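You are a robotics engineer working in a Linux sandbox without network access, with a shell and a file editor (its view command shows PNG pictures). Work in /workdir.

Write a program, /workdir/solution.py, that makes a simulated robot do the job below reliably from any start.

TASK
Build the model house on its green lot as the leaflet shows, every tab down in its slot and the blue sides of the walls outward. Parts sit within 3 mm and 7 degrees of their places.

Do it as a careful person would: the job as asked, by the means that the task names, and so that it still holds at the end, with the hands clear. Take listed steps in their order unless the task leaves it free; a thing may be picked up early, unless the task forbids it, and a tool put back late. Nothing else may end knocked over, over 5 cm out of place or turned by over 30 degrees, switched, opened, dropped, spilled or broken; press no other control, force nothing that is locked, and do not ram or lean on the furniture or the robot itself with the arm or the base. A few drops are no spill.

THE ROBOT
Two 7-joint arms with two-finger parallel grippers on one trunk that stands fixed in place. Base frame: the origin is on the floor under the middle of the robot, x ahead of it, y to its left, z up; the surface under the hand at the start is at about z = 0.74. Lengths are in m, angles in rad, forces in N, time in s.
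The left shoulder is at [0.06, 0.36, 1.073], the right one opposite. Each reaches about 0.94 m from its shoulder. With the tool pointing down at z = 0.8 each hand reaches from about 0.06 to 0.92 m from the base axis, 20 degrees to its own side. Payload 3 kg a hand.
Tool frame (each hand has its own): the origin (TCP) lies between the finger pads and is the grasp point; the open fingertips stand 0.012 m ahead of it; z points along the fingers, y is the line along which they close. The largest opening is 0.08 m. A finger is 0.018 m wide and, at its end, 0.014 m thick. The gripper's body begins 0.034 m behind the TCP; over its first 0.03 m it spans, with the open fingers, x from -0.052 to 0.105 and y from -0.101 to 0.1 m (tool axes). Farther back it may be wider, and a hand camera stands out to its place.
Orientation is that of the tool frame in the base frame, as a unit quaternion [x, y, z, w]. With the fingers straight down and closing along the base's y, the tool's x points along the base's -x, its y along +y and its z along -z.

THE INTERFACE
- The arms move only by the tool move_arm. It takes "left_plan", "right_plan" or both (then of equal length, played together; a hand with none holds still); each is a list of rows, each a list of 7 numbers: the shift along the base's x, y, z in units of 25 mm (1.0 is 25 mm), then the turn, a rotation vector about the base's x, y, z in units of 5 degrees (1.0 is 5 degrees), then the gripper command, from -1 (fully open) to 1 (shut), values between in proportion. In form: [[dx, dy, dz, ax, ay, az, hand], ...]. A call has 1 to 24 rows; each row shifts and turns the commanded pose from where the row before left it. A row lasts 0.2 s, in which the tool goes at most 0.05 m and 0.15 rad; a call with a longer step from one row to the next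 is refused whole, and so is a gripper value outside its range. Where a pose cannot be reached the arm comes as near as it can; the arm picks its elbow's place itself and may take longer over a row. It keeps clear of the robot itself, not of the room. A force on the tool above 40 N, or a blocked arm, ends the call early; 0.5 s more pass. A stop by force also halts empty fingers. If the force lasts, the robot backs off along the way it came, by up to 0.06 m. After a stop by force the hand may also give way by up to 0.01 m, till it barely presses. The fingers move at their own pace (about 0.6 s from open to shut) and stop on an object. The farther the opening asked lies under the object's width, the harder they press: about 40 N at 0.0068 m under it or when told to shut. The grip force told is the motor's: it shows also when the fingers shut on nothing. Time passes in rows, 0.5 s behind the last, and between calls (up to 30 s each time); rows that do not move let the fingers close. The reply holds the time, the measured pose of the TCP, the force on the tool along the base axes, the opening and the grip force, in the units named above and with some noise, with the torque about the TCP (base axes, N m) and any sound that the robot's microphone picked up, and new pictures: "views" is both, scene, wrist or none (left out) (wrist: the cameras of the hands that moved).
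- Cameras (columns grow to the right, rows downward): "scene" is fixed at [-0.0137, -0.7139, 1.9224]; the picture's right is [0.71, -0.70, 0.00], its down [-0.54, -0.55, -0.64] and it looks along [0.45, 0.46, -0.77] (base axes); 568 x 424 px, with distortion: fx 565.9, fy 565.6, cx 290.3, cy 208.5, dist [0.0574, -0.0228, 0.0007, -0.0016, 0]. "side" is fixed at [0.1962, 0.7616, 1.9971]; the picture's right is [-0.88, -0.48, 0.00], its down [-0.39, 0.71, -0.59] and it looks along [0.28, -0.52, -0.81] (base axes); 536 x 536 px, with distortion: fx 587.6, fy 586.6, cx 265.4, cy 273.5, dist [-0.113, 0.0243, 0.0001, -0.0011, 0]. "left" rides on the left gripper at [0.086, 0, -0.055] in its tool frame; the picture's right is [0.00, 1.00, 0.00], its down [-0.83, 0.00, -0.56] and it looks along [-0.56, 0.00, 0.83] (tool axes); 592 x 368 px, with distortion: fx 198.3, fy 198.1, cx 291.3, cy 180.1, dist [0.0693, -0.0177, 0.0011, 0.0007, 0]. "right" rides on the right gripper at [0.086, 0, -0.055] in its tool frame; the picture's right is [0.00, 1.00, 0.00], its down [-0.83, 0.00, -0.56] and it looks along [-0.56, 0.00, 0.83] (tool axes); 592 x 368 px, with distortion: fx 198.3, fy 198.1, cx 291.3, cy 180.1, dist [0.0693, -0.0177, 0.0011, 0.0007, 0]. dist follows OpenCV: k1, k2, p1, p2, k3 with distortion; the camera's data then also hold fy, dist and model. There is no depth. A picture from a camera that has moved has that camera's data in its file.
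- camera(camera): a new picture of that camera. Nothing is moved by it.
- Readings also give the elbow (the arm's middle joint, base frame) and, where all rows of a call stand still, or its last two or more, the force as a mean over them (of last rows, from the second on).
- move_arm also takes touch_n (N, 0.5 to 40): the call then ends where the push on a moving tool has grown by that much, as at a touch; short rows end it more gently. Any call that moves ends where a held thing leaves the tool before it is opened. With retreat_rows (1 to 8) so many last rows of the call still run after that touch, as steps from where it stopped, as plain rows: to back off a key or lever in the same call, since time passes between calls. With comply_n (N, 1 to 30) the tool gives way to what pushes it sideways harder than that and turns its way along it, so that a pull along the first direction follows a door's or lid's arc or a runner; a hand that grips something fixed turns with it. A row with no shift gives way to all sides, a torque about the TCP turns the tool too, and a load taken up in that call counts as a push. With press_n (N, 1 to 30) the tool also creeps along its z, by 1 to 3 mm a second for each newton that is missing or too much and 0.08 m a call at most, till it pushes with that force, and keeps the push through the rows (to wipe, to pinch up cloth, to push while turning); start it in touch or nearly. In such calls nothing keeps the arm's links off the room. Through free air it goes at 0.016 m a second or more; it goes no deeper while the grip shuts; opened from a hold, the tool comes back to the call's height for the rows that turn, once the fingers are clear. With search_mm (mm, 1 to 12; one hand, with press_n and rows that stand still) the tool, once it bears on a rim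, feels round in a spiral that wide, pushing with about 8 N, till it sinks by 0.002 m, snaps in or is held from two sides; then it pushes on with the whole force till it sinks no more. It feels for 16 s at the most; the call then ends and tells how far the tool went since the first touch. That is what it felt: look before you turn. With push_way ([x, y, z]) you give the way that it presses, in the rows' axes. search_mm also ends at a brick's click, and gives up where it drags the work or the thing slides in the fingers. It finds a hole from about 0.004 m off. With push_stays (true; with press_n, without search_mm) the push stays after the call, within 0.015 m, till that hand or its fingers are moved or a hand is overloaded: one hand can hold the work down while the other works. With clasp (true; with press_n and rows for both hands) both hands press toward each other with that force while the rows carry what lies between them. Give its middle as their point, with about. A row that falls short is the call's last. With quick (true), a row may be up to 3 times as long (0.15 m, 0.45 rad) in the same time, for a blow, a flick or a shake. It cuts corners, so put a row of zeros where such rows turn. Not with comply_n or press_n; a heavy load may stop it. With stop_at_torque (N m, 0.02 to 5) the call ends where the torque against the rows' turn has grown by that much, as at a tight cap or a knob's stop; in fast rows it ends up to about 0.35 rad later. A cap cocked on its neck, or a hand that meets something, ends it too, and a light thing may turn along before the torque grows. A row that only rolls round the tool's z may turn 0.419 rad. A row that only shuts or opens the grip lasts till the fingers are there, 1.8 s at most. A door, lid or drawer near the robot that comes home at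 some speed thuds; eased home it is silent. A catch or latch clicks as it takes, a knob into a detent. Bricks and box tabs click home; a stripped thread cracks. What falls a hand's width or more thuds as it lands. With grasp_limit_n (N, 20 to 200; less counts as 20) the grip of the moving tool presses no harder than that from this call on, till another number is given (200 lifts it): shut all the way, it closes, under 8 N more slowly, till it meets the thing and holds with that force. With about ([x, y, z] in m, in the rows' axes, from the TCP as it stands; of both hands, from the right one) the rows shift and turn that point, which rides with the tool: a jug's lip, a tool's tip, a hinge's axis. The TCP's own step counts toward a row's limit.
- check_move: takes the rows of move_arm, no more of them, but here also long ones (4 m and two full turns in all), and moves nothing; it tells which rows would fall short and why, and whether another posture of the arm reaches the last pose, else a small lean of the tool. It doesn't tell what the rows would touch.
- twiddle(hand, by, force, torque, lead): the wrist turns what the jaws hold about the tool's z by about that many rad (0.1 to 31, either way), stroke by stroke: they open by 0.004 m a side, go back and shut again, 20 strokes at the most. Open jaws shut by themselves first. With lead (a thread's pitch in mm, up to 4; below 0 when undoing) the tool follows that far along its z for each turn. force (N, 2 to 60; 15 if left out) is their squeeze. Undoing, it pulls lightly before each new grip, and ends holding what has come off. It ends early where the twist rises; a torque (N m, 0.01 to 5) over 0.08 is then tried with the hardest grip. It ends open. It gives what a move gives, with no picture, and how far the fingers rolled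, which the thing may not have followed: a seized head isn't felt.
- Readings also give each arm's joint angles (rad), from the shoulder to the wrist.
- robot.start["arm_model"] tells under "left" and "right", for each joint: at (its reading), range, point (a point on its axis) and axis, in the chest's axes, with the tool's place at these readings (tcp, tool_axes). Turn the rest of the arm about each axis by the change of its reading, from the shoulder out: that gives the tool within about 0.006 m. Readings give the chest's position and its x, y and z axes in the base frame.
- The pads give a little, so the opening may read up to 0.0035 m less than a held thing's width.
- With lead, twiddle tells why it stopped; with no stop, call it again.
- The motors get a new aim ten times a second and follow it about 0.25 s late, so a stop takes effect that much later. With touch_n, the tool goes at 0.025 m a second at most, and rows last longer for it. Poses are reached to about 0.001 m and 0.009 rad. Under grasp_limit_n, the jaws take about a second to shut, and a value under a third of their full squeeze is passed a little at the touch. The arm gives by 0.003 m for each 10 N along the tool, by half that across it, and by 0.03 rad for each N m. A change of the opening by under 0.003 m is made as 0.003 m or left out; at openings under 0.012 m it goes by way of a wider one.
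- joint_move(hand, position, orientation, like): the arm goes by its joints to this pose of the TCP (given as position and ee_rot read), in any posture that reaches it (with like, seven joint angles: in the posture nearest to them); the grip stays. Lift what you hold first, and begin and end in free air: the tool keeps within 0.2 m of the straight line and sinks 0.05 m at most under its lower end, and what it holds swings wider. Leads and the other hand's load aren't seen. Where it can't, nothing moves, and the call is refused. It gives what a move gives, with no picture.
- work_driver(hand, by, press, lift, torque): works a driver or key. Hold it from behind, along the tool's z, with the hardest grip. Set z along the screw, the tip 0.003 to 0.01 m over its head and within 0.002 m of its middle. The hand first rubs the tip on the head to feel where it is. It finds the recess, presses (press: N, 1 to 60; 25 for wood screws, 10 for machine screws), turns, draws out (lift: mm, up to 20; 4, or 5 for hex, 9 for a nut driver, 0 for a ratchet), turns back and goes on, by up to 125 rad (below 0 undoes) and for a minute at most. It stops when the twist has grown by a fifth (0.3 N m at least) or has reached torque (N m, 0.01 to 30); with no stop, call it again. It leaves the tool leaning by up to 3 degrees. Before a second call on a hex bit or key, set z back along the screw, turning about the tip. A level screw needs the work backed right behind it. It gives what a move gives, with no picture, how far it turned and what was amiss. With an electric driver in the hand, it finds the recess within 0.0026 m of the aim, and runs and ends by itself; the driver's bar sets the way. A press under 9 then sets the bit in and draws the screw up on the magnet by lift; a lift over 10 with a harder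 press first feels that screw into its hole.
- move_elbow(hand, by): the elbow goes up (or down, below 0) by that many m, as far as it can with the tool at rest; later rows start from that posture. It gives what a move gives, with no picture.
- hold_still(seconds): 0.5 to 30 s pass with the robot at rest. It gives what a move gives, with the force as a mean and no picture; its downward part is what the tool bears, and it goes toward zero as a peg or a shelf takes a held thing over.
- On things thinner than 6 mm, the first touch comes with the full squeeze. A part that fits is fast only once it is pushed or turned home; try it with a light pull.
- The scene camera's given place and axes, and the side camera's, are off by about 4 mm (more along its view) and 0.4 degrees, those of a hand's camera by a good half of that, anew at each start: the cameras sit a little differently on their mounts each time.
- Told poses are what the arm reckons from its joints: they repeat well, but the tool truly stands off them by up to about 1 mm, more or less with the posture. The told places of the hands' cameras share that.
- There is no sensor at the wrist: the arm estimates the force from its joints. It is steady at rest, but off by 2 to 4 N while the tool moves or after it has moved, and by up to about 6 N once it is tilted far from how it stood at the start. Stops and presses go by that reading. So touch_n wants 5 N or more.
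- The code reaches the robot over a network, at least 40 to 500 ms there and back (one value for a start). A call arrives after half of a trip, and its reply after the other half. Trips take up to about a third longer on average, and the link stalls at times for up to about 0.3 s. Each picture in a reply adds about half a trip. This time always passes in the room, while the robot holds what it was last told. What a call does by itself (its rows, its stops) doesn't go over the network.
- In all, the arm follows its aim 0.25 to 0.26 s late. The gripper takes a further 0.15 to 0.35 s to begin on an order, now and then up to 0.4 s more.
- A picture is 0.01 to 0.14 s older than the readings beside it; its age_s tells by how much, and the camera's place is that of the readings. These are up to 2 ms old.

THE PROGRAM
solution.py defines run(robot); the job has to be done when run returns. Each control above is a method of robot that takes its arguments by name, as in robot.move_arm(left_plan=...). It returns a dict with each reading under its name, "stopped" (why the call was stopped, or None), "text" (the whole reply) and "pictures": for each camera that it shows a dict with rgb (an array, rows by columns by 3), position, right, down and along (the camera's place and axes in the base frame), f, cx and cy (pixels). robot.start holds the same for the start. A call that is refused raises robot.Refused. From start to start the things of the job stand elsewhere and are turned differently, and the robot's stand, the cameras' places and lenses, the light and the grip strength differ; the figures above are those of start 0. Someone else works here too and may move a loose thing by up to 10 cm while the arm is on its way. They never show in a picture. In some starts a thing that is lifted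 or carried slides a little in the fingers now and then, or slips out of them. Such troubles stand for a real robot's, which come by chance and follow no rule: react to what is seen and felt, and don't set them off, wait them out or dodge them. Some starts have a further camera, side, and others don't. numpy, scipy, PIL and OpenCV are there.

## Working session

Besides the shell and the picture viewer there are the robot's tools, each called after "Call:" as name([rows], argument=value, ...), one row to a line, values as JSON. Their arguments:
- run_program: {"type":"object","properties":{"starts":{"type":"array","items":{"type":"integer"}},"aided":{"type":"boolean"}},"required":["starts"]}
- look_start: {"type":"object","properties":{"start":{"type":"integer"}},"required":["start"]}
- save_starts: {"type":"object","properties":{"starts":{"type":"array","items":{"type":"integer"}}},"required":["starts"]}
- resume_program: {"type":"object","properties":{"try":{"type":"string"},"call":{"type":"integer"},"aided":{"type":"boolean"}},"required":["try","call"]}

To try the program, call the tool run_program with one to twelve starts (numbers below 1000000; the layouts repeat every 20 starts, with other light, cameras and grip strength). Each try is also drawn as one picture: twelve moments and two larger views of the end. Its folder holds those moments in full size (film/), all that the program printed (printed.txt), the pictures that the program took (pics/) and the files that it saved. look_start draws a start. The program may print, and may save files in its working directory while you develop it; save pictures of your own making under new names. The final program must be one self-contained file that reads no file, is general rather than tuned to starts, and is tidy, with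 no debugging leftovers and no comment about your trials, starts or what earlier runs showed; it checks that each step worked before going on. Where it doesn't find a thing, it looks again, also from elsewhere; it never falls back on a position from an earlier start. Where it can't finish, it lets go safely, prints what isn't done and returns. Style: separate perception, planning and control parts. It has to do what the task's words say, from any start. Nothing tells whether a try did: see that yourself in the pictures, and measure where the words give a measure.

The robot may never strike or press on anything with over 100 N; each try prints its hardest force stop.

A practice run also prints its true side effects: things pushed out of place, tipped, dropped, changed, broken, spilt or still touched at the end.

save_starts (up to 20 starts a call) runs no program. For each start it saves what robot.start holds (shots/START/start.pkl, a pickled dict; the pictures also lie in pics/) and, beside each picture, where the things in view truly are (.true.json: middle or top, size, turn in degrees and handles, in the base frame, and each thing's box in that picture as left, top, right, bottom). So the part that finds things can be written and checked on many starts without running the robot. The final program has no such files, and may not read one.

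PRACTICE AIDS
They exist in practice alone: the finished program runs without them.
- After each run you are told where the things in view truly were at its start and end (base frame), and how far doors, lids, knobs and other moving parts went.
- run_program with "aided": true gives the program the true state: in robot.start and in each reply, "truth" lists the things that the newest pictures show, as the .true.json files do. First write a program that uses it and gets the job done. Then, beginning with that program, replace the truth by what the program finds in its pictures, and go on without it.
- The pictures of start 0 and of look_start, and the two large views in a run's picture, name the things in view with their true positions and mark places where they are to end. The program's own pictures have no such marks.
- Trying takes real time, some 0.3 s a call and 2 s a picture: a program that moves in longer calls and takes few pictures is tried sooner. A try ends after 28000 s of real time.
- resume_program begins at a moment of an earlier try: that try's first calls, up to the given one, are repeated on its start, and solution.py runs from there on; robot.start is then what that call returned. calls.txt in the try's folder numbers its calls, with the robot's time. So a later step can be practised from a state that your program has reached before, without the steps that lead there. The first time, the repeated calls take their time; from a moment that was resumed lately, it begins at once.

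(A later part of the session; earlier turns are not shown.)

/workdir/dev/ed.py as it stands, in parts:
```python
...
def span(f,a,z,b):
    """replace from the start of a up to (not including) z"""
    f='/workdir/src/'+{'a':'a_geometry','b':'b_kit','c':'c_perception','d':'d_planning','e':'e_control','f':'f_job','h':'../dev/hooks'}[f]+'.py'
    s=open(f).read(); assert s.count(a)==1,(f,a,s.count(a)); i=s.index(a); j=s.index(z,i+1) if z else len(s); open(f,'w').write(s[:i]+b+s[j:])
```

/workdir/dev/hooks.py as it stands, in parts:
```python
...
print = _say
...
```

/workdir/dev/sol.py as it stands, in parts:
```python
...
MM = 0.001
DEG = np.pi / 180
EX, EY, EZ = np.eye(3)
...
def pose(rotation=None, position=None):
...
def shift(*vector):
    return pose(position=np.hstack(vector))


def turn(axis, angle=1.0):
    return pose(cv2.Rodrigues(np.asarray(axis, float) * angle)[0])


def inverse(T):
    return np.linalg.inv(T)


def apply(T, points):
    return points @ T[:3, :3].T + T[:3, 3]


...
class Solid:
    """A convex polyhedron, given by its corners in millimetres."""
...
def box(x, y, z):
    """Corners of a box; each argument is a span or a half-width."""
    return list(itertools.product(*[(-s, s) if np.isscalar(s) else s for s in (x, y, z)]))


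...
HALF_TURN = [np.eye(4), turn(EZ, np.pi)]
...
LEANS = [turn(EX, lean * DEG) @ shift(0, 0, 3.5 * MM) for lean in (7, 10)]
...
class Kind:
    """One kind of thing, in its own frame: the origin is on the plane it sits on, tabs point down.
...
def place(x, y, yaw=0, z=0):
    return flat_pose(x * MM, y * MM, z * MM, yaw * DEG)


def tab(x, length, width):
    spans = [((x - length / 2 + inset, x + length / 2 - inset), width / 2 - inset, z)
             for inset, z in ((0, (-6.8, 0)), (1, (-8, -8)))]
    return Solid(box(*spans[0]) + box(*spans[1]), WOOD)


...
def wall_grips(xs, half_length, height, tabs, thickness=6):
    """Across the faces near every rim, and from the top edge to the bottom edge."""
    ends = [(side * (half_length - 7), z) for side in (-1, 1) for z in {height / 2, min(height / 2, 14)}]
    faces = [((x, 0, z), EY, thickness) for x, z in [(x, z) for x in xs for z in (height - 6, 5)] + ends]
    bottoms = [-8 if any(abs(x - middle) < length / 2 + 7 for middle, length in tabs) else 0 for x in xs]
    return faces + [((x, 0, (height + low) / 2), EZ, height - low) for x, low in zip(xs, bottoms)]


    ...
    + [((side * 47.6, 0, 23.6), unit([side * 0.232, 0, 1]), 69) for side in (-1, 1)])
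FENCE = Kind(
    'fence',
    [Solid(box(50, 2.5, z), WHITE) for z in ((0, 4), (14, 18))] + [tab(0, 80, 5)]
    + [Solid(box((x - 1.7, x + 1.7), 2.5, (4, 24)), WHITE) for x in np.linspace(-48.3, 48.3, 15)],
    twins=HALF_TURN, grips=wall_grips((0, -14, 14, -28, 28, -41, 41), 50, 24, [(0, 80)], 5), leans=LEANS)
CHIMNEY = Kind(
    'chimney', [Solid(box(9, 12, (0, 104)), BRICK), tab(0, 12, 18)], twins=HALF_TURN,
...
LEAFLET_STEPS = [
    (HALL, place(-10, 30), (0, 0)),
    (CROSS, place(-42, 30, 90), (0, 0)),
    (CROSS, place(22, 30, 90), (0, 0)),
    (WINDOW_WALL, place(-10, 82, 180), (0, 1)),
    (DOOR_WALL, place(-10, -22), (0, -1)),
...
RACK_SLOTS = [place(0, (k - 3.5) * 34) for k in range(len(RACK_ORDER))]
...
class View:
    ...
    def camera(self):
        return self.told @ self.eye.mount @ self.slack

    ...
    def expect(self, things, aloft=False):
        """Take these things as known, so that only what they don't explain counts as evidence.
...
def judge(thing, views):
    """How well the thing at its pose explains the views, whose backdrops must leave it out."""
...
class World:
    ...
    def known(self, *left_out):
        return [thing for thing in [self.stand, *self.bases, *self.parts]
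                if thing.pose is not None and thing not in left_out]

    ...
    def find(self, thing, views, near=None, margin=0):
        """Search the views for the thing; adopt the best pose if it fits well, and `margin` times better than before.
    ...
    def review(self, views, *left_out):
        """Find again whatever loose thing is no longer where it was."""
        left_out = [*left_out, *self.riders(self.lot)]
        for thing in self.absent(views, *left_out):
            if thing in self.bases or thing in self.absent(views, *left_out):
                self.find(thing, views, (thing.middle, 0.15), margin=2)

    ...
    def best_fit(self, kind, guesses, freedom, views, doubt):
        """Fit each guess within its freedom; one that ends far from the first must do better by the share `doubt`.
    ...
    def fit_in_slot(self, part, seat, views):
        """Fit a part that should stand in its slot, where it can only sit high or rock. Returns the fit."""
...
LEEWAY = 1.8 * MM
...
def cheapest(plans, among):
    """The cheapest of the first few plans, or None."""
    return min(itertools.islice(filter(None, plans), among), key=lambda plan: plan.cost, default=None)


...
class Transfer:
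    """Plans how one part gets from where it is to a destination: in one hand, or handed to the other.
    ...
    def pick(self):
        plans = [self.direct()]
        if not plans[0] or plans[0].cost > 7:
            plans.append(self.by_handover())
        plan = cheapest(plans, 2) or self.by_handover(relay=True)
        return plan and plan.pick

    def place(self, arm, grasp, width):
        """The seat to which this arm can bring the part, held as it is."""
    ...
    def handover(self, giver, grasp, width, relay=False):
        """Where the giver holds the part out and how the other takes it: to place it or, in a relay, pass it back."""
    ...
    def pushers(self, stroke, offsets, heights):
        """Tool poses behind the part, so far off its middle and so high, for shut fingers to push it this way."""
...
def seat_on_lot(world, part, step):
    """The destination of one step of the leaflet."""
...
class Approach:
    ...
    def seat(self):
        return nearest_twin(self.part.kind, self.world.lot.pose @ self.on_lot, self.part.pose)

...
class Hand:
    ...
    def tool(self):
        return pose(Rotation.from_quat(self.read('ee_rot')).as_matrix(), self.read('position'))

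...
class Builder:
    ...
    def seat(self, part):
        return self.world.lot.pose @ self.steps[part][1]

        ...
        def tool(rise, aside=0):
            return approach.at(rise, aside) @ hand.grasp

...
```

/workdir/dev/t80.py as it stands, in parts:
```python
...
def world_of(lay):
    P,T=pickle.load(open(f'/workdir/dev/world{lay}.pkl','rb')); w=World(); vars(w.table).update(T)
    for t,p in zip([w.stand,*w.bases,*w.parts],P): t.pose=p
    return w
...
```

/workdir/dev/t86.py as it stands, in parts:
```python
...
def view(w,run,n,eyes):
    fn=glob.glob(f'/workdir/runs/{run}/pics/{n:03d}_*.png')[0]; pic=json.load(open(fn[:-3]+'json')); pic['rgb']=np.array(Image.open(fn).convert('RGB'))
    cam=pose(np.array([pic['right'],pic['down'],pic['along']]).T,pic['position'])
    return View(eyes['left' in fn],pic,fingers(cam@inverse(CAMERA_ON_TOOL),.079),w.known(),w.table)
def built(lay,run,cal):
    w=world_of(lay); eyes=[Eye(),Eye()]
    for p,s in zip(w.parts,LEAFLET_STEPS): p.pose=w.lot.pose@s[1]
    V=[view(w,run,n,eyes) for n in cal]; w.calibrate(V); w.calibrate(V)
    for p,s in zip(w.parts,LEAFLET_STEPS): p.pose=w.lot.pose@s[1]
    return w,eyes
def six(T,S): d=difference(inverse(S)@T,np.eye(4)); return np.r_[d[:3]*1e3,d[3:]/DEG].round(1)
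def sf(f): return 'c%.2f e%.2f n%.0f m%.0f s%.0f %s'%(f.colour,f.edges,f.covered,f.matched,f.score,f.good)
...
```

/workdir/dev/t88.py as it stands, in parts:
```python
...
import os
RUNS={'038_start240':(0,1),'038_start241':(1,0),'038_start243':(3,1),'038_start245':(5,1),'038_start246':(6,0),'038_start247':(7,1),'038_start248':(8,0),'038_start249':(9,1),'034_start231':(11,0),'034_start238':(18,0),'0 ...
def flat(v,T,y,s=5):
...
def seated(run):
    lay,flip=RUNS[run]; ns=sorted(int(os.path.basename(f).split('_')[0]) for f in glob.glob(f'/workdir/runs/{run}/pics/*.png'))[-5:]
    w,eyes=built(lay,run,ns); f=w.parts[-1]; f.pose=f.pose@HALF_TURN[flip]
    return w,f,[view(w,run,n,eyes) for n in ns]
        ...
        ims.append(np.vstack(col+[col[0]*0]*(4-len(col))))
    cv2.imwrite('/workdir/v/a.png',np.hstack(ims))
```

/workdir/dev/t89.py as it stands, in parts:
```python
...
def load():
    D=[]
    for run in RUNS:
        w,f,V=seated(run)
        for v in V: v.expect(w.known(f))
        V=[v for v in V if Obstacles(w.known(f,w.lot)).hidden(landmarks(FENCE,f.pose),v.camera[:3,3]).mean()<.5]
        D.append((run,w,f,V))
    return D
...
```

```bash
cd /workdir; grep -n "twins\|FENCE\|is_round" src/*.py | grep -v "^src/b_kit"; cat dev/ed.py; cat dev/build.sh; ls runs/034_start231 runs/031_start226 runs/030_start21*/ -d; ls runs/034_start231 | head
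```

```text
src/c_perception.py:470:    if kind.is_round:
src/c_perception.py:477:        for twin in kind.twins[:2]:
src/c_perception.py:526:    return Freedom(tool, (2, 0.5, 2), (2, 3, 2) if kind.is_round else (0.5, 3, 0.5))
src/c_perception.py:539:    downs = kind.twins[:, :3, :3] @ -rest[2, :3]
src/c_perception.py:580:    kind, is_lopsided = thing.kind, len(thing.kind.twins) == 1
src/c_perception.py:713:            at = max(at @ base.kind.twins, key=lambda T: sum(
src/c_perception.py:808:                  for angle in (8, 20) for spin in ANY_TURN[::4] if part.kind.is_round]
src/d_planning.py:270:    twins:        further turns in which a part that is already held may take these poses
src/d_planning.py:274:                 twins=np.eye(4)[None]):
src/d_planning.py:276:        self.side, self.height, self.blindness, self.twins = side, height, blindness, twins
src/d_planning.py:416:        twins = self.destination.twins
src/d_planning.py:417:        costs = self.seat_costs(arm, Grasps(twins @ grasp, [width] * len(twins), [0] * len(twins)))
src/d_planning.py:421:                place = self.placing(arm, k, twins[n] @ grasp, width, LEEWAY)
src/d_planning.py:423:                    place.seat, place.cost = place.seat @ twins[n], place.cost + costs[k, n]
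src/d_planning.py:578:    return Destination([seat @ stop @ twin for stop in stops for twin in kind.twins],
src/d_planning.py:579:                       np.repeat(1.5 * np.arange(len(stops)), len(kind.twins)), side, height,
src/d_planning.py:625:    return Destination(poses[chosen], costs[chosen], twins=kind.twins[::1 + len(kind.twins) // 12]) if chosen else None
src/f_job.py:508:        if searching and has_missed() and not kind.is_round:
src/f_job.py:510:        for beside in PECKS if searching and kind.is_round else ():
def sub(f,a,b,n=1):
    f='/workdir/src/'+{'a':'a_geometry','b':'b_kit','c':'c_perception','d':'d_planning','e':'e_control','f':'f_job','h':'../dev/hooks'}[f]+'.py'
    s=open(f).read(); assert s.count(a)==n,(f,a[:60],s.count(a)); open(f,'w').write(s.replace(a,b))
def span(f,a,z,b):
    """replace from the start of a up to (not including) z"""
    f='/workdir/src/'+{'a':'a_geometry','b':'b_kit','c':'c_perception','d':'d_planning','e':'e_control','f':'f_job','h':'../dev/hooks'}[f]+'.py'
    s=open(f).read(); assert s.count(a)==1,(f,a,s.count(a)); i=s.index(a); j=s.index(z,i+1) if z else len(s); open(f,'w').write(s[:i]+b+s[j:])
#!/bin/bash
cd /workdir; cat src/[a-z]_*.py > dev/sol.py
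[ "$1" = "final" ] && cp dev/sol.py solution.py
[ "$1" = "dev" ] && cat dev/sol.py dev/hooks.py > solution.py
exit 0
runs/030_start210/
runs/030_start211/
runs/030_start212/
runs/030_start213/
runs/030_start214/
runs/030_start215/
runs/030_start216/
runs/030_start217/
runs/030_start218/
runs/030_start219/
runs/031_start226
runs/034_start231
calls.txt
film
film.png
pics
printed.txt
solution.py
```

```bash
cd /workdir/dev; cat > /tmp/p.py <<'E'
from ed import *
span('b',"FENCE = Kind(","CHIMNEY = Kind(",'''FENCE = Kind(
    'fence',
    [Solid(box(50, (0.5, 2.5), z), WHITE) for z in ((0, 4), (14, 18.2))] + [tab(0, 80, 5)]
    + [Solid(box((x - 1.75, x + 1.75), (-2.5, 0.5), (0, 24)), WHITE) for x in np.linspace(-48.25, 48.25, 15)],
    grips=wall_grips((0, -14, 14, -28, 28, -41, 41), 50, 24, [(0, 80)], 5), leans=LEANS)
''')
E
PYTHONPATH=. python /tmp/p.py; ./build.sh none
cat > t90.py <<'E'
from t88 import *
def rackviews(run,w,f):
    out=[]; fs=sorted(glob.glob(f'/workdir/runs/{run}/pics/*.json')); 
    for fn in fs[int(len(fs)*.72):]:
        j=json.load(open(fn)); d=f.middle-j['position']; r=np.linalg.norm(d)
        if ('left' in fn or 'right' in fn) and r<.32 and d@j['along']/r>.8: out.append((int(os.path.basename(fn).split('_')[0]),round(r,2)))
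    return out
for run in sorted(glob.glob('/workdir/runs/038_*'))+sorted(glob.glob('/workdir/runs/034_*')):
    run=os.path.basename(run); lay=int(run[-3:])%20
    if int(run[-1])%2!=int(sys.argv[1]) or run[-3:] in('232',): continue
    w0=world_of(lay); home=w0.parts[-1].pose
    ns=sorted(int(os.path.basename(f).split('_')[0]) for f in glob.glob(f'/workdir/runs/{run}/pics/*.png'))[-5:]
    w,eyes=built(lay,run,ns); f=w.parts[-1]; f.pose=home
    R=rackviews(run,w,f); ns=[n for n,r in R if r>.16][:2]
    if len(ns)<2: print(run,'no views',R); continue
    V=[view(w,run,n,eyes) for n in ns]; w.review(V,f); t=time.time()
    msg=''
    for flip in (0,1):
        f.pose=w.rack.pose@RACK_SLOTS[-1]@HALF_TURN[flip]
        sure,_=w.find(f,V,(f.middle,.15)); msg+=' | %s %s %s'%(sure,six(f.pose,w.rack.pose@RACK_SLOTS[-1]),sf(judge(f,V)))
    print(run[-3:],ns,msg,flush=True)
E
(python t90.py 0 > /tmp/o0 2>&1 & python t90.py 1 > /tmp/o1 2>&1; wait); cat /tmp/o0 /tmp/o1
```

```text
240 [509, 512]  | True [-0.8  1.7 -0.  -0.   0.  -0.1] c2.69 e0.78 n2845 m703 s5539 True | True [-0.8  1.7 -0.  -0.   0.  -0.1] c2.69 e0.78 n2845 m703 s5539 True
242 [580, 582]  | True [ 0.3 -1.3 -1.9  2.2 -0.2  0.5] c2.65 e0.80 n2952 m1059 s5983 True | True [ 0.1 -0.3 -0.  -0.   0.  -0.2] c2.10 e0.66 n3203 m871 s3597 True
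244 [511, 514]  | True [ 0.3  1.2  0.  -0.   0.   0.3] c2.28 e0.72 n3283 m858 s4728 True | True [ 0.3  1.2  0.  -0.   0.   0.3] c2.28 e0.72 n3283 m858 s4728 True
246 [521, 524]  | True [ 0.7 -0.7 -0.   0.  -0.   0.3] c2.28 e0.69 n2747 m752 s3656 True | True [ 0.7 -0.7 -0.   0.  -0.   0.3] c2.28 e0.69 n2747 m752 s3656 True
248 [603, 606]  | True [ 0.8  1.3 -0.   0.  -0.   0.4] c2.67 e0.77 n3116 m761 s5800 True | True [ 0.8  1.3 -0.   0.  -0.   0.4] c2.67 e0.77 n3116 m761 s5800 True
230 [511, 513]  | True [-1.  -1.2 -0.  -0.   0.  -0.1] c2.71 e0.75 n3013 m728 s5472 True | True [-1.  -1.2 -0.  -0.   0.  -0.1] c2.71 e0.75 n3013 m728 s5472 True
234 [533, 536]  | True [-1.6  1.6  0.  -0.  -0.   0.1] c2.49 e0.78 n2623 m854 s4775 True | True [-1.6  1.6  0.  -0.  -0.   0.1] c2.49 e0.78 n2623 m854 s4775 True
236 [557, 559]  | True [ 1.   1.8 -1.9  1.8 -0.5  0.7] c2.61 e0.71 n3023 m725 s4789 True | True [-0.2  1.4 -2.5  1.3  0.4  0.2] c2.70 e0.69 n2922 m694 s4418 True
238 [498, 500]  | True [-1.9 -1.3  0.   0.  -0.   0.1] c2.64 e0.79 n2621 m842 s5082 True | True [-1.9 -1.3  0.   0.  -0.   0.1] c2.64 e0.79 n2621 m842 s5082 True
241 [633, 635]  | True [-1.  -2.  -0.   0.   0.   0.1] c2.14 e0.71 n2756 m802 s3690 True | True [-1.  -2.  -0.   0.   0.   0.1] c2.14 e0.71 n2756 m802 s3690 True
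243 [512, 515]  | True [ 1.8  3.3  0.8 -0.8 -0.4 -0.1] c2.56 e0.69 n2718 m669 s3971 True | True [ 1.8  3.3  0.8 -0.8 -0.4 -0.1] c2.56 e0.69 n2718 m669 s3971 True
245 [587, 590]  | True [-0.8 -4.6 -0.8 -0.1 -0.1  0.1] c2.66 e0.81 n2809 m1046 s5823 True | True [-0.8 -4.6 -0.8 -0.1 -0.1  0.1] c2.66 e0.81 n2809 m1046 s5823 True
247 [559, 561]  | True [-0.3 -3.3 -0.   0.  -0.   0.3] c2.52 e0.75 n2815 m991 s4821 True | True [-0.3 -3.3 -0.   0.  -0.   0.3] c2.52 e0.75 n2815 m991 s4821 True
249 [523, 526]  | True [-0.6  0.6 -0.  -0.   0.  -0.1] c2.01 e0.65 n2860 m798 s3040 True | True [-0.6  0.6 -0.  -0.   0.  -0.1] c2.01 e0.65 n2860 m798 s3040 True
231 [525, 527]  | True [-0.1  3.4 -0.7  0.9 -0.3  0.2] c2.66 e0.74 n2785 m830 s4799 True | True [-0.1  3.4 -0.7  0.9 -0.3  0.2] c2.66 e0.74 n2785 m830 s4799 True
233 [520, 523]  | True [-1.2  1.   0.   0.  -0.   0.4] c2.67 e0.74 n2612 m813 s4584 True | True [-1.2  1.   0.   0.  -0.   0.4] c2.67 e0.74 n2612 m813 s4584 True
235 [604, 607]  | True [ 0.5  1.6 -0.1  0.   0.   0.1] c2.72 e0.76 n2583 m803 s4773 True | True [ 0.5  1.6 -0.1  0.   0.   0.1] c2.72 e0.76 n2583 m803 s4773 True
237 [607, 610]  | True [ 0.7  1.  -0.1  0.  -0.   0.3] c2.10 e0.69 n3378 m921 s4239 True | True [ 0.7  1.  -0.1  0.  -0.   0.3] c2.10 e0.69 n3378 m921 s4239 True
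239 [586, 588]  | True [-0.1  0.3 -0.   0.  -0.   0.2] c2.69 e0.76 n2615 m796 s4881 True | True [-0.1  0.3 -0.   0.  -0.   0.2] c2.69 e0.76 n2615 m796 s4881 True
```

```bash
cd /workdir/dev; cat > t91.py <<'E'
from t86 import *
run='038_start244'; w,eyes=built(4,run,(548,550,555,557,560,568,570,572,574,577)); f=w.parts[-1]; seat=f.pose@HALF_TURN[1]
for ns in ((548,550),(555,557,560),(568,570),(572,574,577)):
    V=[view(w,run,n,eyes) for n in ns]; print(ns,[apply(inverse(seat),v.camera[:3,3]).round(2) for v in V])
    for v in V: v.expect(w.known(f))
    for rise,rock,x in ((0,0,0),(3,0,0),(6,0,0),(3,3,0),(3,-3,0),(4.5,4.5,-2),(4.5,-4.5,2)):
        at,fit=w.best_fit(FENCE,[seat@shift(x*MM,0,rise*MM)@turn(EY,rock*DEG)],slot_freedom,V,.15); print('  ',rise,rock,six(at,seat),sf(fit))
    fit=w.fit_in_slot(f,seat,V); print('  ->',six(f.pose,w.lot.pose@LEAFLET_STEPS[-1][1]@HALF_TURN[1]),sf(fit)); f.pose=seat
E
python t91.py; ls /workdir/runs/038_start244/pics | tail -32 | grep png | tr '\n' ' '; cat /workdir/runs/038_start244/printed.txt
```

```text
(548, 550) [array([ 0.08, -0.1 ,  0.16]), array([-0.1 , -0.02,  0.19])]
   0 0 [ 0.5  0.7  0.9 -0.4 -0.2  0.4] c0.57 e0.60 n2712 m535 s1004 True
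   3 0 [ 0.7  0.5  3.3 -0.1 -0.   0.5] c0.54 e0.64 n2871 m593 s1194 True
   6 0 [ 0.6  0.4  5.4  0.  -0.1  0.4] c0.45 e0.63 n2993 m624 s1093 False
   3 3 [ 0.4  0.5  3.3 -0.2  2.1  0.7] c0.54 e0.61 n2831 m581 s1044 True
   3 -3 [ 0.5  0.7  3.2 -0.2 -3.5  0.2] c0.50 e0.62 n2900 m572 s1072 False
   4.5 4.5 [-1.7  0.3  4.6 -0.1  4.4  0.8] c0.46 e0.57 n2864 m560 s861 False
   4.5 -4.5 [ 2.8  0.4  3.9 -0.2 -4.   0.3] c0.57 e0.68 n2957 m631 s1392 True
  -> [ 0.7  0.2  3.3 -0.  -0.1  0.8] c0.56 e0.65 n2860 m596 s1266 True
(555, 557, 560) [array([0.07, 0.11, 0.16]), array([0.17, 0.03, 0.13]), array([-0.06,  0.12,  0.16])]
   0 0 [ 1.  -0.4  0.9  0.5 -1.2 -0. ] c2.11 e0.59 n4682 m1008 s3993 True
   3 0 [ 1.8 -0.8  3.2  0.4 -3.1 -0.6] c2.24 e0.70 n5015 m1243 s6164 True
   6 0 [ 0.9 -0.6  6.7 -0.4  0.1 -0.4] c1.86 e0.51 n5237 m993 s3084 False
   3 3 [ 0.7 -0.2  2.6  0.4  0.3 -0.6] c2.03 e0.56 n4915 m978 s3634 False
   3 -3 [ 2.1 -0.8  3.2  0.2 -4.2 -0.3] c2.30 e0.74 n4969 m1299 s7134 True
   4.5 4.5 [-1.5 -0.3  5.1 -0.   5.1 -0.3] c1.71 e0.47 n5369 m880 s2515 False
   4.5 -4.5 [ 2.9 -0.4  3.9 -0.2 -4.9 -0.1] c2.28 e0.77 n5031 m1391 s7977 True
  -> [ 2.8  0.4  3.4 -0.  -4.8 -0.4] c2.29 e0.75 n5014 m1331 s7927 True
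(568, 570) [array([0.1 , 0.09, 0.16]), array([-0.11, -0.02,  0.18])]
   0 0 [ 0.4 -0.2  0.8 -0.  -0.9 -0.1] c2.28 e0.60 n2707 m503 s2568 True
   3 0 [ 0.5 -0.3  3.  -0.1 -1.9 -0.4] c2.30 e0.63 n2871 m540 s3066 True
   6 0 [ 0.3 -0.2  6.7 -0.4  0.1  0.2] c2.00 e0.58 n3027 m553 s2481 True
   3 3 [ 0.2  0.   3.3 -0.3  3.3  0.4] c2.01 e0.57 n2838 m497 s2300 True
   3 -3 [ 0.9 -0.4  2.6 -0.1 -3.8 -0.3] c2.37 e0.72 n2845 m612 s4048 True
   4.5 4.5 [-2.1  0.1  5.8 -0.3  4.2  0.3] c1.90 e0.53 n2944 m490 s1911 False
   4.5 -4.5 [ 2.1  0.1  3.5 -0.4 -4.9 -0. ] c2.32 e0.73 n2909 m642 s4178 True
  -> [ 1.4  0.   3.2 -0.4 -4.3 -0.3] c2.31 e0.73 n2891 m635 s4295 True
(572, 574, 577) [array([ 0.19, -0.01,  0.18]), array([-0.04,  0.01,  0.21]), array([-0.13, -0.12,  0.18])]
   0 0 [ 0.2  0.6  0.5 -0.2 -0.9  0.1] c1.45 e0.66 n3196 m797 s2583 True
   3 0 [ 0.2  0.5  2.9 -0.1 -1.7  0.2] c1.40 e0.68 n3326 m831 s2773 True
   6 0 [ 0.1  0.4  5.   0.  -1.9  0.2] c1.33 e0.69 n3429 m873 s2789 True
   3 3 [ 0.   0.5  2.7 -0.2  1.2  0.2] c1.33 e0.64 n3390 m786 s2397 True
   3 -3 [ 0.3  0.5  3.5 -0.1 -3.7  0.1] c1.45 e0.73 n3296 m893 s3285 True
   4.5 4.5 [-1.9  0.4  4.1 -0.1  3.5  0.2] c1.18 e0.61 n3565 m791 s2150 True
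   4.5 -4.5 [ 1.9  0.4  4.1 -0.1 -5.  -0. ] c1.40 e0.75 n3278 m953 s3439 True
  -> [ 1.1  0.4  4.  -0.1 -4.  -0. ] c1.42 e0.72 n3307 m896 s3320 True
536_left.png 537_right.png 540_left.png 541_right.png 544_left.png 545_right.png 548_right.png 550_right.png 555_left.png 557_left.png 560_left.png 568_left.png 570_left.png 572_left.png 574_left.png 577_left.png setback: the fence is not seen to be seated
the house is built
```

```bash
cd /workdir; sed -n '/    def righting/,/^def [a-z]/p' src/d_planning.py; sed -n '/    def shove/,/    def righting/p' src/d_planning.py; sed -n '/def is_slotted/,/def move/p' src/c_perception.py; grep -n "^LEEWAY\|^TOUCH\|^CREEP\|^GUARDED\|^BACK_OFF\|^TRAVEL\|CAREFUL *=" src/*.py
```

```text
    def righting(self):
        """How the fingertips can hook behind the rim of a part that leans in its slot, and push it upright."""
        at, (length, _, height) = self.part.pose, self.part.kind.body.high
        stroke = -1.3 * height * at[:3, 2] * (1, 1, 0)
        offsets, heights = np.linspace(-1, 1, 5) * (length + 5 * MM), at[2, 3] + np.arange(height / 2, height, 1.5 * MM)
        plan = np.linalg.norm(stroke) > 4 * MM and cheapest(self.pushers(stroke, offsets, heights), 300)
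        if plan:
            plan.outcome = pose(bring(at[:3, 2], EZ)[:3, :3] @ at[:3, :3], at[:3, 3])
        return plan

    def pushers(self, stroke, offsets, heights):
        """Tool poses behind the part, so far off its middle and so high, for shut fingers to push it this way."""
        kind, way, itself = self.part.kind, unit(stroke), Obstacles([self.part])
        points, across = apply(self.part.pose, np.vstack([kind.skin.point, kind.body.wire])), np.cross(EZ, way)

        def free_run(tool):
            return min(FINGER.body.free_run(apply(inverse(finger.pose), points), way @ finger.pose[:3, :3])
                       for finger in fingers(tool, 0))

        for offset, stance, height in itertools.product(offsets, PUSHING_STANCES, heights):
            touching = frames(-across, -EZ, points.mean(0) + offset * across) @ stance
            touching[2, 3] += height - lowest(FINGER, touching)
            if np.isinf(free_run(shift(0, 0, 2 * MM) @ touching)):
                continue
            touching = shift(free_run(touching) * way) @ touching
            drawback = (0.5 * abs(offset) / offsets.max() + 20 * (height - heights.min())
                        + 0.6 * angle_between(stance, np.eye(4)) + np.isinf(free_run(shift(0, 0, 4 * MM) @ touching)))
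            for stand_off, twin in itertools.product((6 * MM, 2.5 * MM), HALF_TURN):
                tool, sweep = shift(-stand_off * way) @ touching @ twin, stroke + stand_off * way
                if self.scene.room(gripper(tool, 0), 0) < 0 or any(
                        itself.room(gripper(backed(tool, back), 0), 0) < 0 for back in (0, 0.02)):
                    continue
                for arm in self.arms:
                    rooms = list(itertools.takewhile(lambda room: room is not None, (
                        self.way_room(arm, shift(share * sweep) @ tool, 0, 0.03 * EZ) for share in (0, 0.5, 1))))
                    if len(rooms) == 3:
                        yield SimpleNamespace(arm=arm, tool=tool, stroke=sweep,
                                              cost=arm.strain(tool) + tightness(min(*rooms, stand_off)) + drawback)


PUSHING_STANCES = [*(turn(EY, lean * DEG) for lean in (0, -20, -40)),
                   *(turn(EX, lean * DEG) @ turn(EZ, 90 * DEG) for lean in (0, -30, 30))]
MEETING_TURNS = np.array([bring(EZ, way) @ spin for way in sphere_points(60) if way[2] < 0.2 for spin in ANY_TURN[::2]])


def seat_on_lot(world, part, step):
    def shove(self, gain):
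        """How the fingertips can push a part that is hemmed in or too far away, to `gain` that much ease."""
        part, table, others = self.part, self.world.table, Obstacles(self.world.known(self.part))
        least = min(others.room([Thing(part.kind, shift(2 * MM * EZ) @ part.pose)]), 0) - 0.5 * MM
        ways = [spin[:3, 0] for spin in ANY_TURN]
        ways += [(base.pose @ spin)[:3, 0] for base in table.bases for spin in ANY_TURN[::6]]
        strokes = np.array([length * way for length in (0.03, 0.06, 0.1) for way in ways])
        prospects = [np.isfinite(self.picking_costs(shift(stroke) @ part.pose)).sum(1).max() for stroke in strokes]
        wanted, efforts = self.ease(part.pose) + gain, 20 * np.linalg.norm(strokes, axis=1)
        heights = lowest(part.kind, part.pose) + np.array([2, 6, 12, 18, 24, 30, 37]) * MM

        def plans():
            for k, in in_order(efforts - 2 * np.log1p(prospects)):
                slid = between(part.pose, shift(strokes[k]) @ part.pose, 0.01, 1)
                if table.inset(apply(slid[-1], part.kind.body.middle)) > min(0.1, table.inset(part.middle)) and all(
                        others.room([Thing(part.kind, shift(2 * MM * EZ) @ at)]) >= least for at in slid):
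                    ease = self.ease(slid[-1])
                    plan = ease >= wanted and cheapest(self.pushers(strokes[k], np.array([0, -8, 8]) * MM, heights), 12)
                    if plan:
                        plan.outcome, plan.cost = slid[-1], plan.cost + efforts[k] - 2 * min(ease, 6)
                        yield plan

        return cheapest(plans(), 8)

    def righting(self):
    def is_slotted(self, part):
        return any(part in self.riders(base, 10 * MM) and lowest(part.kind, part.pose) < base.pose[2, 3] - 2.5 * MM
                   for base in self.bases)

    def move(self, thing, to):
src/d_planning.py:9:BACK_OFF = 45 * MM
src/d_planning.py:11:LEEWAY = 1.8 * MM
src/e_control.py:8:TRAVEL, CARRY, CAREFUL, GUARDED, CREEP = (0.045, 0.14), (0.022, 0.1), (0.008, 0.05), (0.0025, 0.02), (0.001, 0.01)
src/e_control.py:9:TOUCH = 7.0
```

```bash
cd /workdir; sed -n '/^class Transfer/,/    def shove/p' src/d_planning.py
```

```text
class Transfer:
    """Plans how one part gets from where it is to a destination: in one hand, or handed to the other.

    With a `squeeze`, the hand that takes the part may be that much short of room.
    """

    def __init__(self, world, arms, part, destination, failed_grasps, squeeze=0):
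        self.world, self.arms, self.part, self.destination, self.squeeze = world, arms, part, destination, squeeze
        self.scene = Obstacles(world.known(part), world.table)
        self.scenes = {arm: Obstacles(world.known(part), world.table, other.parked)
                       for arm, other in zip(arms, arms[::-1])}
        self.relief = Relief(world.known(part), world.table)
        self.relief.heights = cv2.erode(self.relief.heights, np.ones((3, 3), np.uint8))
        self.grasps, self.rooms_at_seats = grasps_of(part.kind).unlike(failed_grasps), {}
        for name in ('seat_costs', 'can_pick', 'best_place', 'offers'):
            setattr(self, name, lru_cache(None)(getattr(self, name)))

    def rough_costs(self, arm, at, grasps):
        """What speaks against each grasp with the part at this pose, by the quick tests alone."""
        tools = at @ grasps.poses
        costs = np.where(tools[:, 2, 2] < -0.4, 3.4 * (1 + tools[:, 2, 2]), np.inf)
        live = np.flatnonzero(np.isfinite(costs))
        costs[live] += arm.strain(tools[live])
        live = np.flatnonzero(np.isfinite(costs))
        points = grasps.probes(tools[live], live)
        costs[live[(points[..., 2] < self.relief.at(points) - 0.5 * MM - self.squeeze).any(1)]] = np.inf
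        return costs

    def seat_costs(self, arm, grasps):
        """The same for each seat of the destination, where the hand's camera should see the part."""
        eyes = (grasps.poses @ CAMERA_ON_TOOL)[:, :3, 3] - self.part.kind.body.middle
        return np.array([self.rough_costs(arm, seat, grasps) + cost
                         + 6 * self.destination.blindness[(eyes @ (SIGHT_LINES @ seat[:3, :3]).T).argmax(1)]
                         for seat, cost in zip(self.destination.seats, self.destination.costs)])

    def way_room(self, arm, tool, opening, aside, leeway=0):
        """The room for the hand at a tool pose, on its way back from there, and shifted aside; or None."""
        least = 6 * MM
        for at in (tool, backed(tool, 0.015), backed(tool, BACK_OFF), shift(aside) @ tool):
            if not np.isfinite(arm.strain(at)):
                return None
            least = min(least, self.scenes[arm].room(arm.shape(at, opening), enough=-leeway))
            if least < -leeway:
                return None
        return least

    def picking_costs(self, at):
        return np.array([self.rough_costs(arm, at, self.grasps) for arm in self.arms]) + self.grasps.costs

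    def can_pick(self, arm, n):
        return self.picking(arm, n, self.part.pose)

    def picking(self, arm, n, at):
        grasp, width, plans = self.grasps.poses[n], self.grasps.widths[n], []
        for opening in openings_of(self.part.kind, n):
            room = self.way_room(arm, at @ grasp, opening, 0.03 * EZ, self.squeeze)
            if room is not None:
                plans.append(SimpleNamespace(arm=arm, grasp=grasp, width=width, opening=opening,
                                             cost=tightness(min(room, (opening - width) / 2))))
        return cheapest(plans, 2)

    def can_place(self, arm, k, n):
        place = self.placing(arm, k, self.grasps.poses[n], self.grasps.widths[n])
        return place if place and openings_of(self.part.kind, n) else None

    def best_place(self, arm, n):
        return cheapest((self.can_place(arm, k, n) for k, in in_order(self.seat_costs(arm, self.grasps)[:, n], 24)), 1)

    def placing(self, arm, k, grasp, width, leeway=0):
        seat, opening = self.destination.seats[k], np.clip(width + 9 * MM, 14 * MM, WIDEST)
        case = arm, opening, leeway, np.rint(seat @ grasp * 1e4).astype(int).tobytes()
        if case not in self.rooms_at_seats:
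            self.rooms_at_seats[case] = self.way_room(arm, seat @ grasp, opening, self.destination.lead_in, leeway)
        room = self.rooms_at_seats[case]
        return None if room is None else SimpleNamespace(seat=seat, index=k, opening=opening, cost=tightness(room))

    def direct(self):
        """A grasp with which one hand can both take the part and put it in its place."""
        costs = self.picking_costs(self.part.pose)[:, None] + [self.seat_costs(arm, self.grasps) for arm in self.arms]

        def plans():
            for a, k, n in in_order(costs, 40000):
                pick = self.can_pick(self.arms[a], n)
                place = pick and self.can_place(self.arms[a], k, n)
                if place:
                    yield SimpleNamespace(pick=pick, cost=costs[a, k, n] + pick.cost + place.cost)

        return cheapest(plans(), 30)

    def by_handover(self, relay=False):
        """A grasp with which one hand can take the part and pass it to the other."""
        costs = self.picking_costs(self.part.pose)

        def plans():
            tried = [[], []]
            for a, n in in_order(costs, 3000):
                grasp = self.grasps.poses[n]
                pick = is_novel(grasp, tried[a], 6 if relay else 16) and self.can_pick(self.arms[a], n)
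                if pick:
                    tried[a].append(grasp)
                    passing = self.handover(self.arms[a], grasp, pick.width, relay)
                    if passing:
                        yield SimpleNamespace(pick=pick, cost=costs[a, n] + pick.cost + passing.cost + 2.5)

        return cheapest(plans(), 2 if relay else 4)

    def pick(self):
        plans = [self.direct()]
        if not plans[0] or plans[0].cost > 7:
            plans.append(self.by_handover())
        plan = cheapest(plans, 2) or self.by_handover(relay=True)
        return plan and plan.pick

    def place(self, arm, grasp, width):
        """The seat to which this arm can bring the part, held as it is."""
        twins = self.destination.twins
        costs = self.seat_costs(arm, Grasps(twins @ grasp, [width] * len(twins), [0] * len(twins)))

        def plans():
            for k, n in in_order(costs, 600):
                place = self.placing(arm, k, twins[n] @ grasp, width, LEEWAY)
                if place:
                    place.seat, place.cost = place.seat @ twins[n], place.cost + costs[k, n]
                    yield place

        return cheapest(plans(), 8)

    def handover(self, giver, grasp, width, relay=False):
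        """Where the giver holds the part out and how the other takes it: to place it or, in a relay, pass it back."""
        taker = next(arm for arm in self.arms if arm is not giver)
        relative = inverse(grasp) @ self.grasps.poses
        costs = self.grasps.costs + 0.8 * (relative[:, 2, 2] - 0.1) ** 2
        if not relay:
            costs += self.seat_costs(taker, self.grasps).min(0)
        live = np.flatnonzero(np.isfinite(costs))
        points = self.grasps.probes(relative[live], live)
        for piece in gripper(np.eye(4), width):
            distances = piece.kind.body.distance(apply(inverse(piece.pose), points.reshape(-1, 3)))
            costs[live[(distances.reshape(points.shape[:2]) < 3 * MM).any(1)]] = np.inf
        release = min(width + 9 * MM, WIDEST)
        holding = Obstacles(gripper(np.eye(4), width) + gripper(np.eye(4), release)[:2]
                            + gripper(shift(0, 0, -0.02), release) + gripper(shift(0, 0, -BACK_OFF), release))

        def plans():
            tried, useful = [], (n for n, in in_order(costs) if relay or self.best_place(taker, n))
            for n in itertools.islice(useful, 800):
                taking, taken_width = self.grasps.poses[n], self.grasps.widths[n]
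                for opening in openings_of(self.part.kind, n)[:1] if is_novel(taking, tried, 16) else ():
                    room = min(holding.room(gripper(backed(relative[n], back), opening), 8 * MM)
                               for back in (0, 0.02, BACK_OFF)) - 2 * MM
                    if room < 0:
                        continue
                    tried.append(taking)
                    sequel = self.handover(taker, taking, taken_width) if relay else self.best_place(taker, n)
                    meeting = sequel and self.meeting(giver, taker, relative[n], inverse(grasp), max(opening, release))
                    if meeting:
                        yield SimpleNamespace(giver_tool=meeting.tool, grasp=taking, width=taken_width, opening=opening,
                                              release=release,
                                              cost=costs[n] + tightness(room) + sequel.cost + meeting.cost)

        return cheapest(plans(), 2 if relay else 4)

    def aloft_costs(self, arm, tools):
        """What speaks against holding the tool in these poses in free air, and the arm's spine in each."""
        costs = arm.strain(tools) + np.where(np.isfinite(arm.strain(backed(tools, BACK_OFF))), 0, np.inf)
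        spines = arm.spine(tools)
        low = (spines[..., 2] - arm.BALL_RADII < self.relief.at(spines) + 0.025).any(1)
        return np.where(low | (tools[:, 2, 2] > 0.2), np.inf, costs), spines

    def offers(self, giver):
        """The poses in which a hand can hold something out, low over the table: tools, costs and spines."""
        spots = np.array([(x, y, self.world.table.height + z) for x in (0.4, 0.5, 0.6)
                          for y in (-0.24, -0.12, 0, 0.12, 0.24) for z in (0.11, 0.15, 0.2, 0.27)])
        tools = np.vstack([shift(spot) @ MEETING_TURNS for spot in spots])
        costs, spines = self.aloft_costs(giver, tools)
        costs += 10 * (tools[:, 2, 3] + self.relief.at(tools[:, :3, 3]) - 2 * self.world.table.height - 0.11)
        risks = 3 * peril(giver, self.world.table, tools[:, :3, 3])
        return [array[costs < 4] for array in (tools, costs + risks, spines)]

    def meeting(self, giver, taker, relative, load, opening):
        """A pose for the giver's tool in which both arms are at ease."""
        tools, costs, spines = self.offers(giver)
        takers_costs, takers_spines = self.aloft_costs(taker, tools @ relative)
        apart = np.linalg.norm(spines[:, 3:, None] - takers_spines[:, None, 4:], axis=3).min((1, 2))
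        costs = np.where(apart > 0.17, costs + takers_costs, np.inf)
        for k, in in_order(costs, 40):
            tool, taking = tools[k], tools[k] @ relative
            movers = [*giver.shape(tool, opening), *taker.shape(taking, opening), Thing(self.part.kind, tool @ load)]
            if self.scene.room(movers, 0.02, 0.02) >= 0.02 and all(
                    arms_clear(giver.shape(backed(tool, a), opening), taker.shape(backed(taking, b), opening))
                    for a, b in ((0, 0), (BACK_OFF, 0), (0, BACK_OFF))):
                return SimpleNamespace(tool=tool, cost=costs[k])
        return None

    def ease(self, at):
        """How easy the part would be to take in this pose, by a sample of the grasps; 0 if none has room."""
        likely = list(in_order(self.picking_costs(at)))
        stride = len(likely) // 60 + 1
        return np.log1p(stride * sum(bool(self.picking(self.arms[a], n, at)) for a, n in likely[::stride]))

    def shove(self, gain):
```

```bash
cd /workdir/dev; cat > t92.py <<'E'
from t80 import *
def desc(T): return 'tilt%2.0f'%(np.arccos(-T[2,2])/DEG)
for lay in range(int(sys.argv[1]),20,2):
    w=world_of(lay); t0=time.time()
    for p,s in list(zip(w.parts,LEAFLET_STEPS))[:-1]: p.pose=w.lot.pose@s[1]
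    f=w.parts[-1]; f.pose=w.rack.pose@RACK_SLOTS[-1]; seat=w.lot.pose@LEAFLET_STEPS[-1][1]
    d=seat_on_lot(w,f,LEAFLET_STEPS[-1]); tr=Transfer(w,arms,f,d,[]); pk=tr.pick(); msg='%2d'%lay
    if pk:
        arm,grasp,width=pk.arm,pk.grasp,pk.width; pl=tr.place(arm,grasp,width); msg+=' %s %s'%(arm.name[0],desc(f.pose@grasp))
        if not pl:
            h=tr.handover(arm,grasp,width) or tr.handover(arm,grasp,width,True); msg+=' HAND'
            arm,grasp,width=arms[arm is arms[0]],h.grasp,h.width; pl=tr.place(arm,grasp,width)
        msg+=' g%s k%d %s c%.1f'%((grasp[:3,3]*1e3).round(),pl.index,desc(pl.seat@grasp),pl.cost) if pl else ' RELAY'
    else: msg+=' NOPICK'
    for s in (1,-1):
        f.pose=seat@shift(2.5*s*MM,0,3.7*MM)@turn(EY,-4.8*s*DEG)
        msg+=' | pick %s'%[bool(Transfer(w,arms,f,d,[],q).pick()) for q in (0,LEEWAY)]
        tr=Transfer(w,arms,f,None,[]); p=cheapest(tr.pushers(-3*MM*s*seat[:3,0],np.array([0,-4,4])*MM,seat[2,3]+np.array([8,12,16,20])*MM),30)
        msg+=' push %s'%(p and (p.arm.name[0],desc(p.tool),apply(inverse(seat),p.tool[:3,3]).round(3),round(float(p.cost),1)),)
    print(msg,'%.0fs'%(time.time()-t0),flush=True)
E
(timeout 500 python t92.py 0 > /tmp/o0 2>&1 & timeout 500 python t92.py 1 > /tmp/o1 2>&1; wait); cat /tmp/o0 /tmp/o1
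```

```text
 0 l tilt 0 g[ 0.  0. 29.] k1 tilt 7 c2.4 | pick [False, False] push ('r', 'tilt 0', array([ 0.071, -0.004,  0.032]), 2.1) | pick [False, False] push ('l', 'tilt30', array([-0.072, -0.   ,  0.023]), 1.1) 3s
 2 l tilt 0 g[ 0.  0. 29.] k1 tilt 7 c3.1 | pick [False, False] push ('l', 'tilt 0', array([ 0.071, -0.004,  0.032]), 2.3) | pick [False, False] push ('l', 'tilt 0', array([-0.072, -0.   ,  0.024]), 1.1) 3s
 4 l tilt 0 g[ 0.  0. 29.] k1 tilt 7 c2.8 | pick [False, False] push ('r', 'tilt30', array([ 0.072, -0.004,  0.027]), 2.4) | pick [False, False] push ('l', 'tilt 0', array([-0.072, -0.   ,  0.024]), 1.2) 3s
 6 l tilt 0 g[ 0.  0. 29.] k1 tilt 7 c2.5 | pick [False, False] push ('r', 'tilt 0', array([ 0.071, -0.004,  0.032]), 2.4) | pick [False, False] push ('l', 'tilt 0', array([-0.072, -0.   ,  0.024]), 1.2) 3s
 8 l tilt 0 g[ 0.  0. 29.] k1 tilt 7 c2.5 | pick [False, False] push ('l', 'tilt 0', array([ 0.071, -0.004,  0.032]), 2.3) | pick [False, False] push ('l', 'tilt 0', array([-0.072, -0.   ,  0.024]), 1.2) 3s
10 l tilt 0 g[ 0.  0. 29.] k1 tilt 7 c2.5 | pick [False, False] push ('r', 'tilt 0', array([ 0.071, -0.004,  0.032]), 2.1) | pick [False, False] push ('r', 'tilt 0', array([-0.072, -0.   ,  0.024]), 1.3) 2s
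12 l tilt 0 g[ 0.  0. 29.] k1 tilt 7 c2.5 | pick [False, False] push ('l', 'tilt 0', array([ 0.071, -0.004,  0.032]), 2.2) | pick [False, False] push ('r', 'tilt 0', array([-0.072, -0.   ,  0.024]), 1.2) 3s
14 l tilt 0 g[ 0.  0. 29.] k1 tilt 7 c2.6 | pick [False, False] push ('l', 'tilt 0', array([ 0.071, -0.004,  0.032]), 2.2) | pick [False, False] push ('r', 'tilt 0', array([-0.072, -0.   ,  0.024]), 1.2) 3s
16 l tilt 0 g[ 0.  0. 29.] k1 tilt 7 c2.5 | pick [False, False] push ('l', 'tilt 0', array([ 0.071, -0.004,  0.032]), 2.3) | pick [False, False] push ('l', 'tilt 0', array([-0.072, -0.   ,  0.024]), 1.1) 3s
18 l tilt 0 g[ 0.  0. 29.] k1 tilt 7 c2.6 | pick [False, False] push ('l', 'tilt 0', array([ 0.071, -0.004,  0.032]), 2.3) | pick [False, False] push ('r', 'tilt 0', array([-0.072, -0.   ,  0.024]), 1.3) 3s
 1 l tilt 0 g[ 0.  0. 29.] k1 tilt 7 c2.5 | pick [False, False] push ('l', 'tilt 0', array([ 0.071, -0.004,  0.032]), 2.3) | pick [False, False] push ('r', 'tilt 0', array([-0.072, -0.   ,  0.024]), 1.2) 3s
 3 l tilt 0 g[ 0.  0. 29.] k1 tilt 7 c2.5 | pick [False, False] push ('l', 'tilt30', array([ 0.072, -0.004,  0.027]), 2.4) | pick [False, False] push ('l', 'tilt 0', array([-0.072, -0.   ,  0.024]), 1.2) 3s
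 5 l tilt 0 g[ 0.  0. 29.] k1 tilt 7 c2.7 | pick [False, False] push ('l', 'tilt 0', array([ 0.071, -0.004,  0.032]), 2.3) | pick [False, False] push ('l', 'tilt 0', array([-0.072, -0.   ,  0.024]), 1.1) 3s
 7 l tilt 0 g[ 0.  0. 29.] k1 tilt 7 c2.9 | pick [False, False] push ('l', 'tilt 0', array([ 0.071, -0.004,  0.032]), 2.5) | pick [False, False] push ('l', 'tilt 0', array([-0.072, -0.   ,  0.024]), 1.2) 3s
 9 l tilt 0 g[ 0.  0. 29.] k1 tilt 7 c2.6 | pick [False, False] push ('r', 'tilt30', array([ 0.072, -0.004,  0.027]), 2.2) | pick [False, False] push ('l', 'tilt 0', array([-0.072, -0.   ,  0.024]), 1.1) 3s
11 l tilt 0 g[ 0.  0. 29.] k1 tilt 7 c2.9 | pick [False, False] push None | pick [False, False] push ('r', 'tilt 0', array([-0.072, -0.   ,  0.024]), 1.1) 2s
13 l tilt 0 g[ 0.  0. 29.] k1 tilt 7 c2.9 | pick [False, False] push ('r', 'tilt30', array([ 0.072, -0.004,  0.027]), 2.6) | pick [False, False] push ('l', 'tilt 0', array([-0.072, -0.   ,  0.024]), 1.2) 3s
15 l tilt 0 g[ 0.  0. 29.] k1 tilt 7 c2.5 | pick [False, False] push ('r', 'tilt 0', array([ 0.071, -0.004,  0.032]), 2.2) | pick [False, False] push ('r', 'tilt 0', array([-0.072, -0.   ,  0.024]), 1.4) 3s
17 l tilt 0 g[ 0.  0. 29.] k1 tilt 7 c2.6 | pick [False, False] push ('l', 'tilt 0', array([ 0.071, -0.004,  0.032]), 2.3) | pick [False, False] push ('l', 'tilt 0', array([-0.072, -0.   ,  0.024]), 1.1) 3s
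19 l tilt 0 g[ 0.  0. 29.] k1 tilt 7 c2.7 | pick [False, False] push ('r', 'tilt30', array([ 0.072, -0.004,  0.027]), 2.3) | pick [False, False] push ('l', 'tilt 0', array([-0.072, -0.   ,  0.024]), 1.1) 3s
```

```bash
cd /workdir/dev; cat > t93.py <<'E'
from t88 import *
# close views of the porch, seated
C=[]
for run in ['038_start240','038_start241','038_start243','038_start246','038_start248']:
    lay=RUNS[run][0]; w,f,V=seated(run); p=w.parts[7]
    fs=sorted(glob.glob(f'/workdir/runs/{run}/pics/*.json'))
    for fn in fs[int(len(fs)*.55):]:
        j=json.load(open(fn)); d=p.middle-j['position']; r=np.linalg.norm(d)
        if d@j['along']/r>.75 and r<.2:
            e=apply(inverse(p.pose),np.array(j['position']))
            if e[1]<-.03: C.append((r,fn,p.middle,e))
C.sort(key=lambda c:c[0]); ims=[]
for r,fn,P,e in C[:12]:
    j=json.load(open(fn)); im=cv2.imread(fn[:-4]+'png')
    q=np.array([j['right'],j['down'],j['along']])@(P-j['position']); x=q[:2]/q[2]; r2=x@x; d=j.get('dist',[0,0]); x=x*(1+d[0]*r2+d[1]*r2*r2)
    c=x*j['f']+(j['cx'],j['cy']); s=150/(.04*j['f']/q[2])
    im=cv2.warpAffine(im,np.array([[-s,0,150+s*c[0]],[0,-s,150+s*c[1]]]),(300,300),flags=cv2.INTER_CUBIC); cv2.putText(im,fn.split('/')[3][-3:]+' '+fn.split('/')[-1][:3],(5,20),0,0.6,(0,255,255),2); ims.append(im)
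cv2.imwrite('/workdir/v/a.png',np.vstack([np.hstack(ims[i:i+4]) for i in range(0,12,4)]))
E
python t93.py
```

```text
(no output)
```

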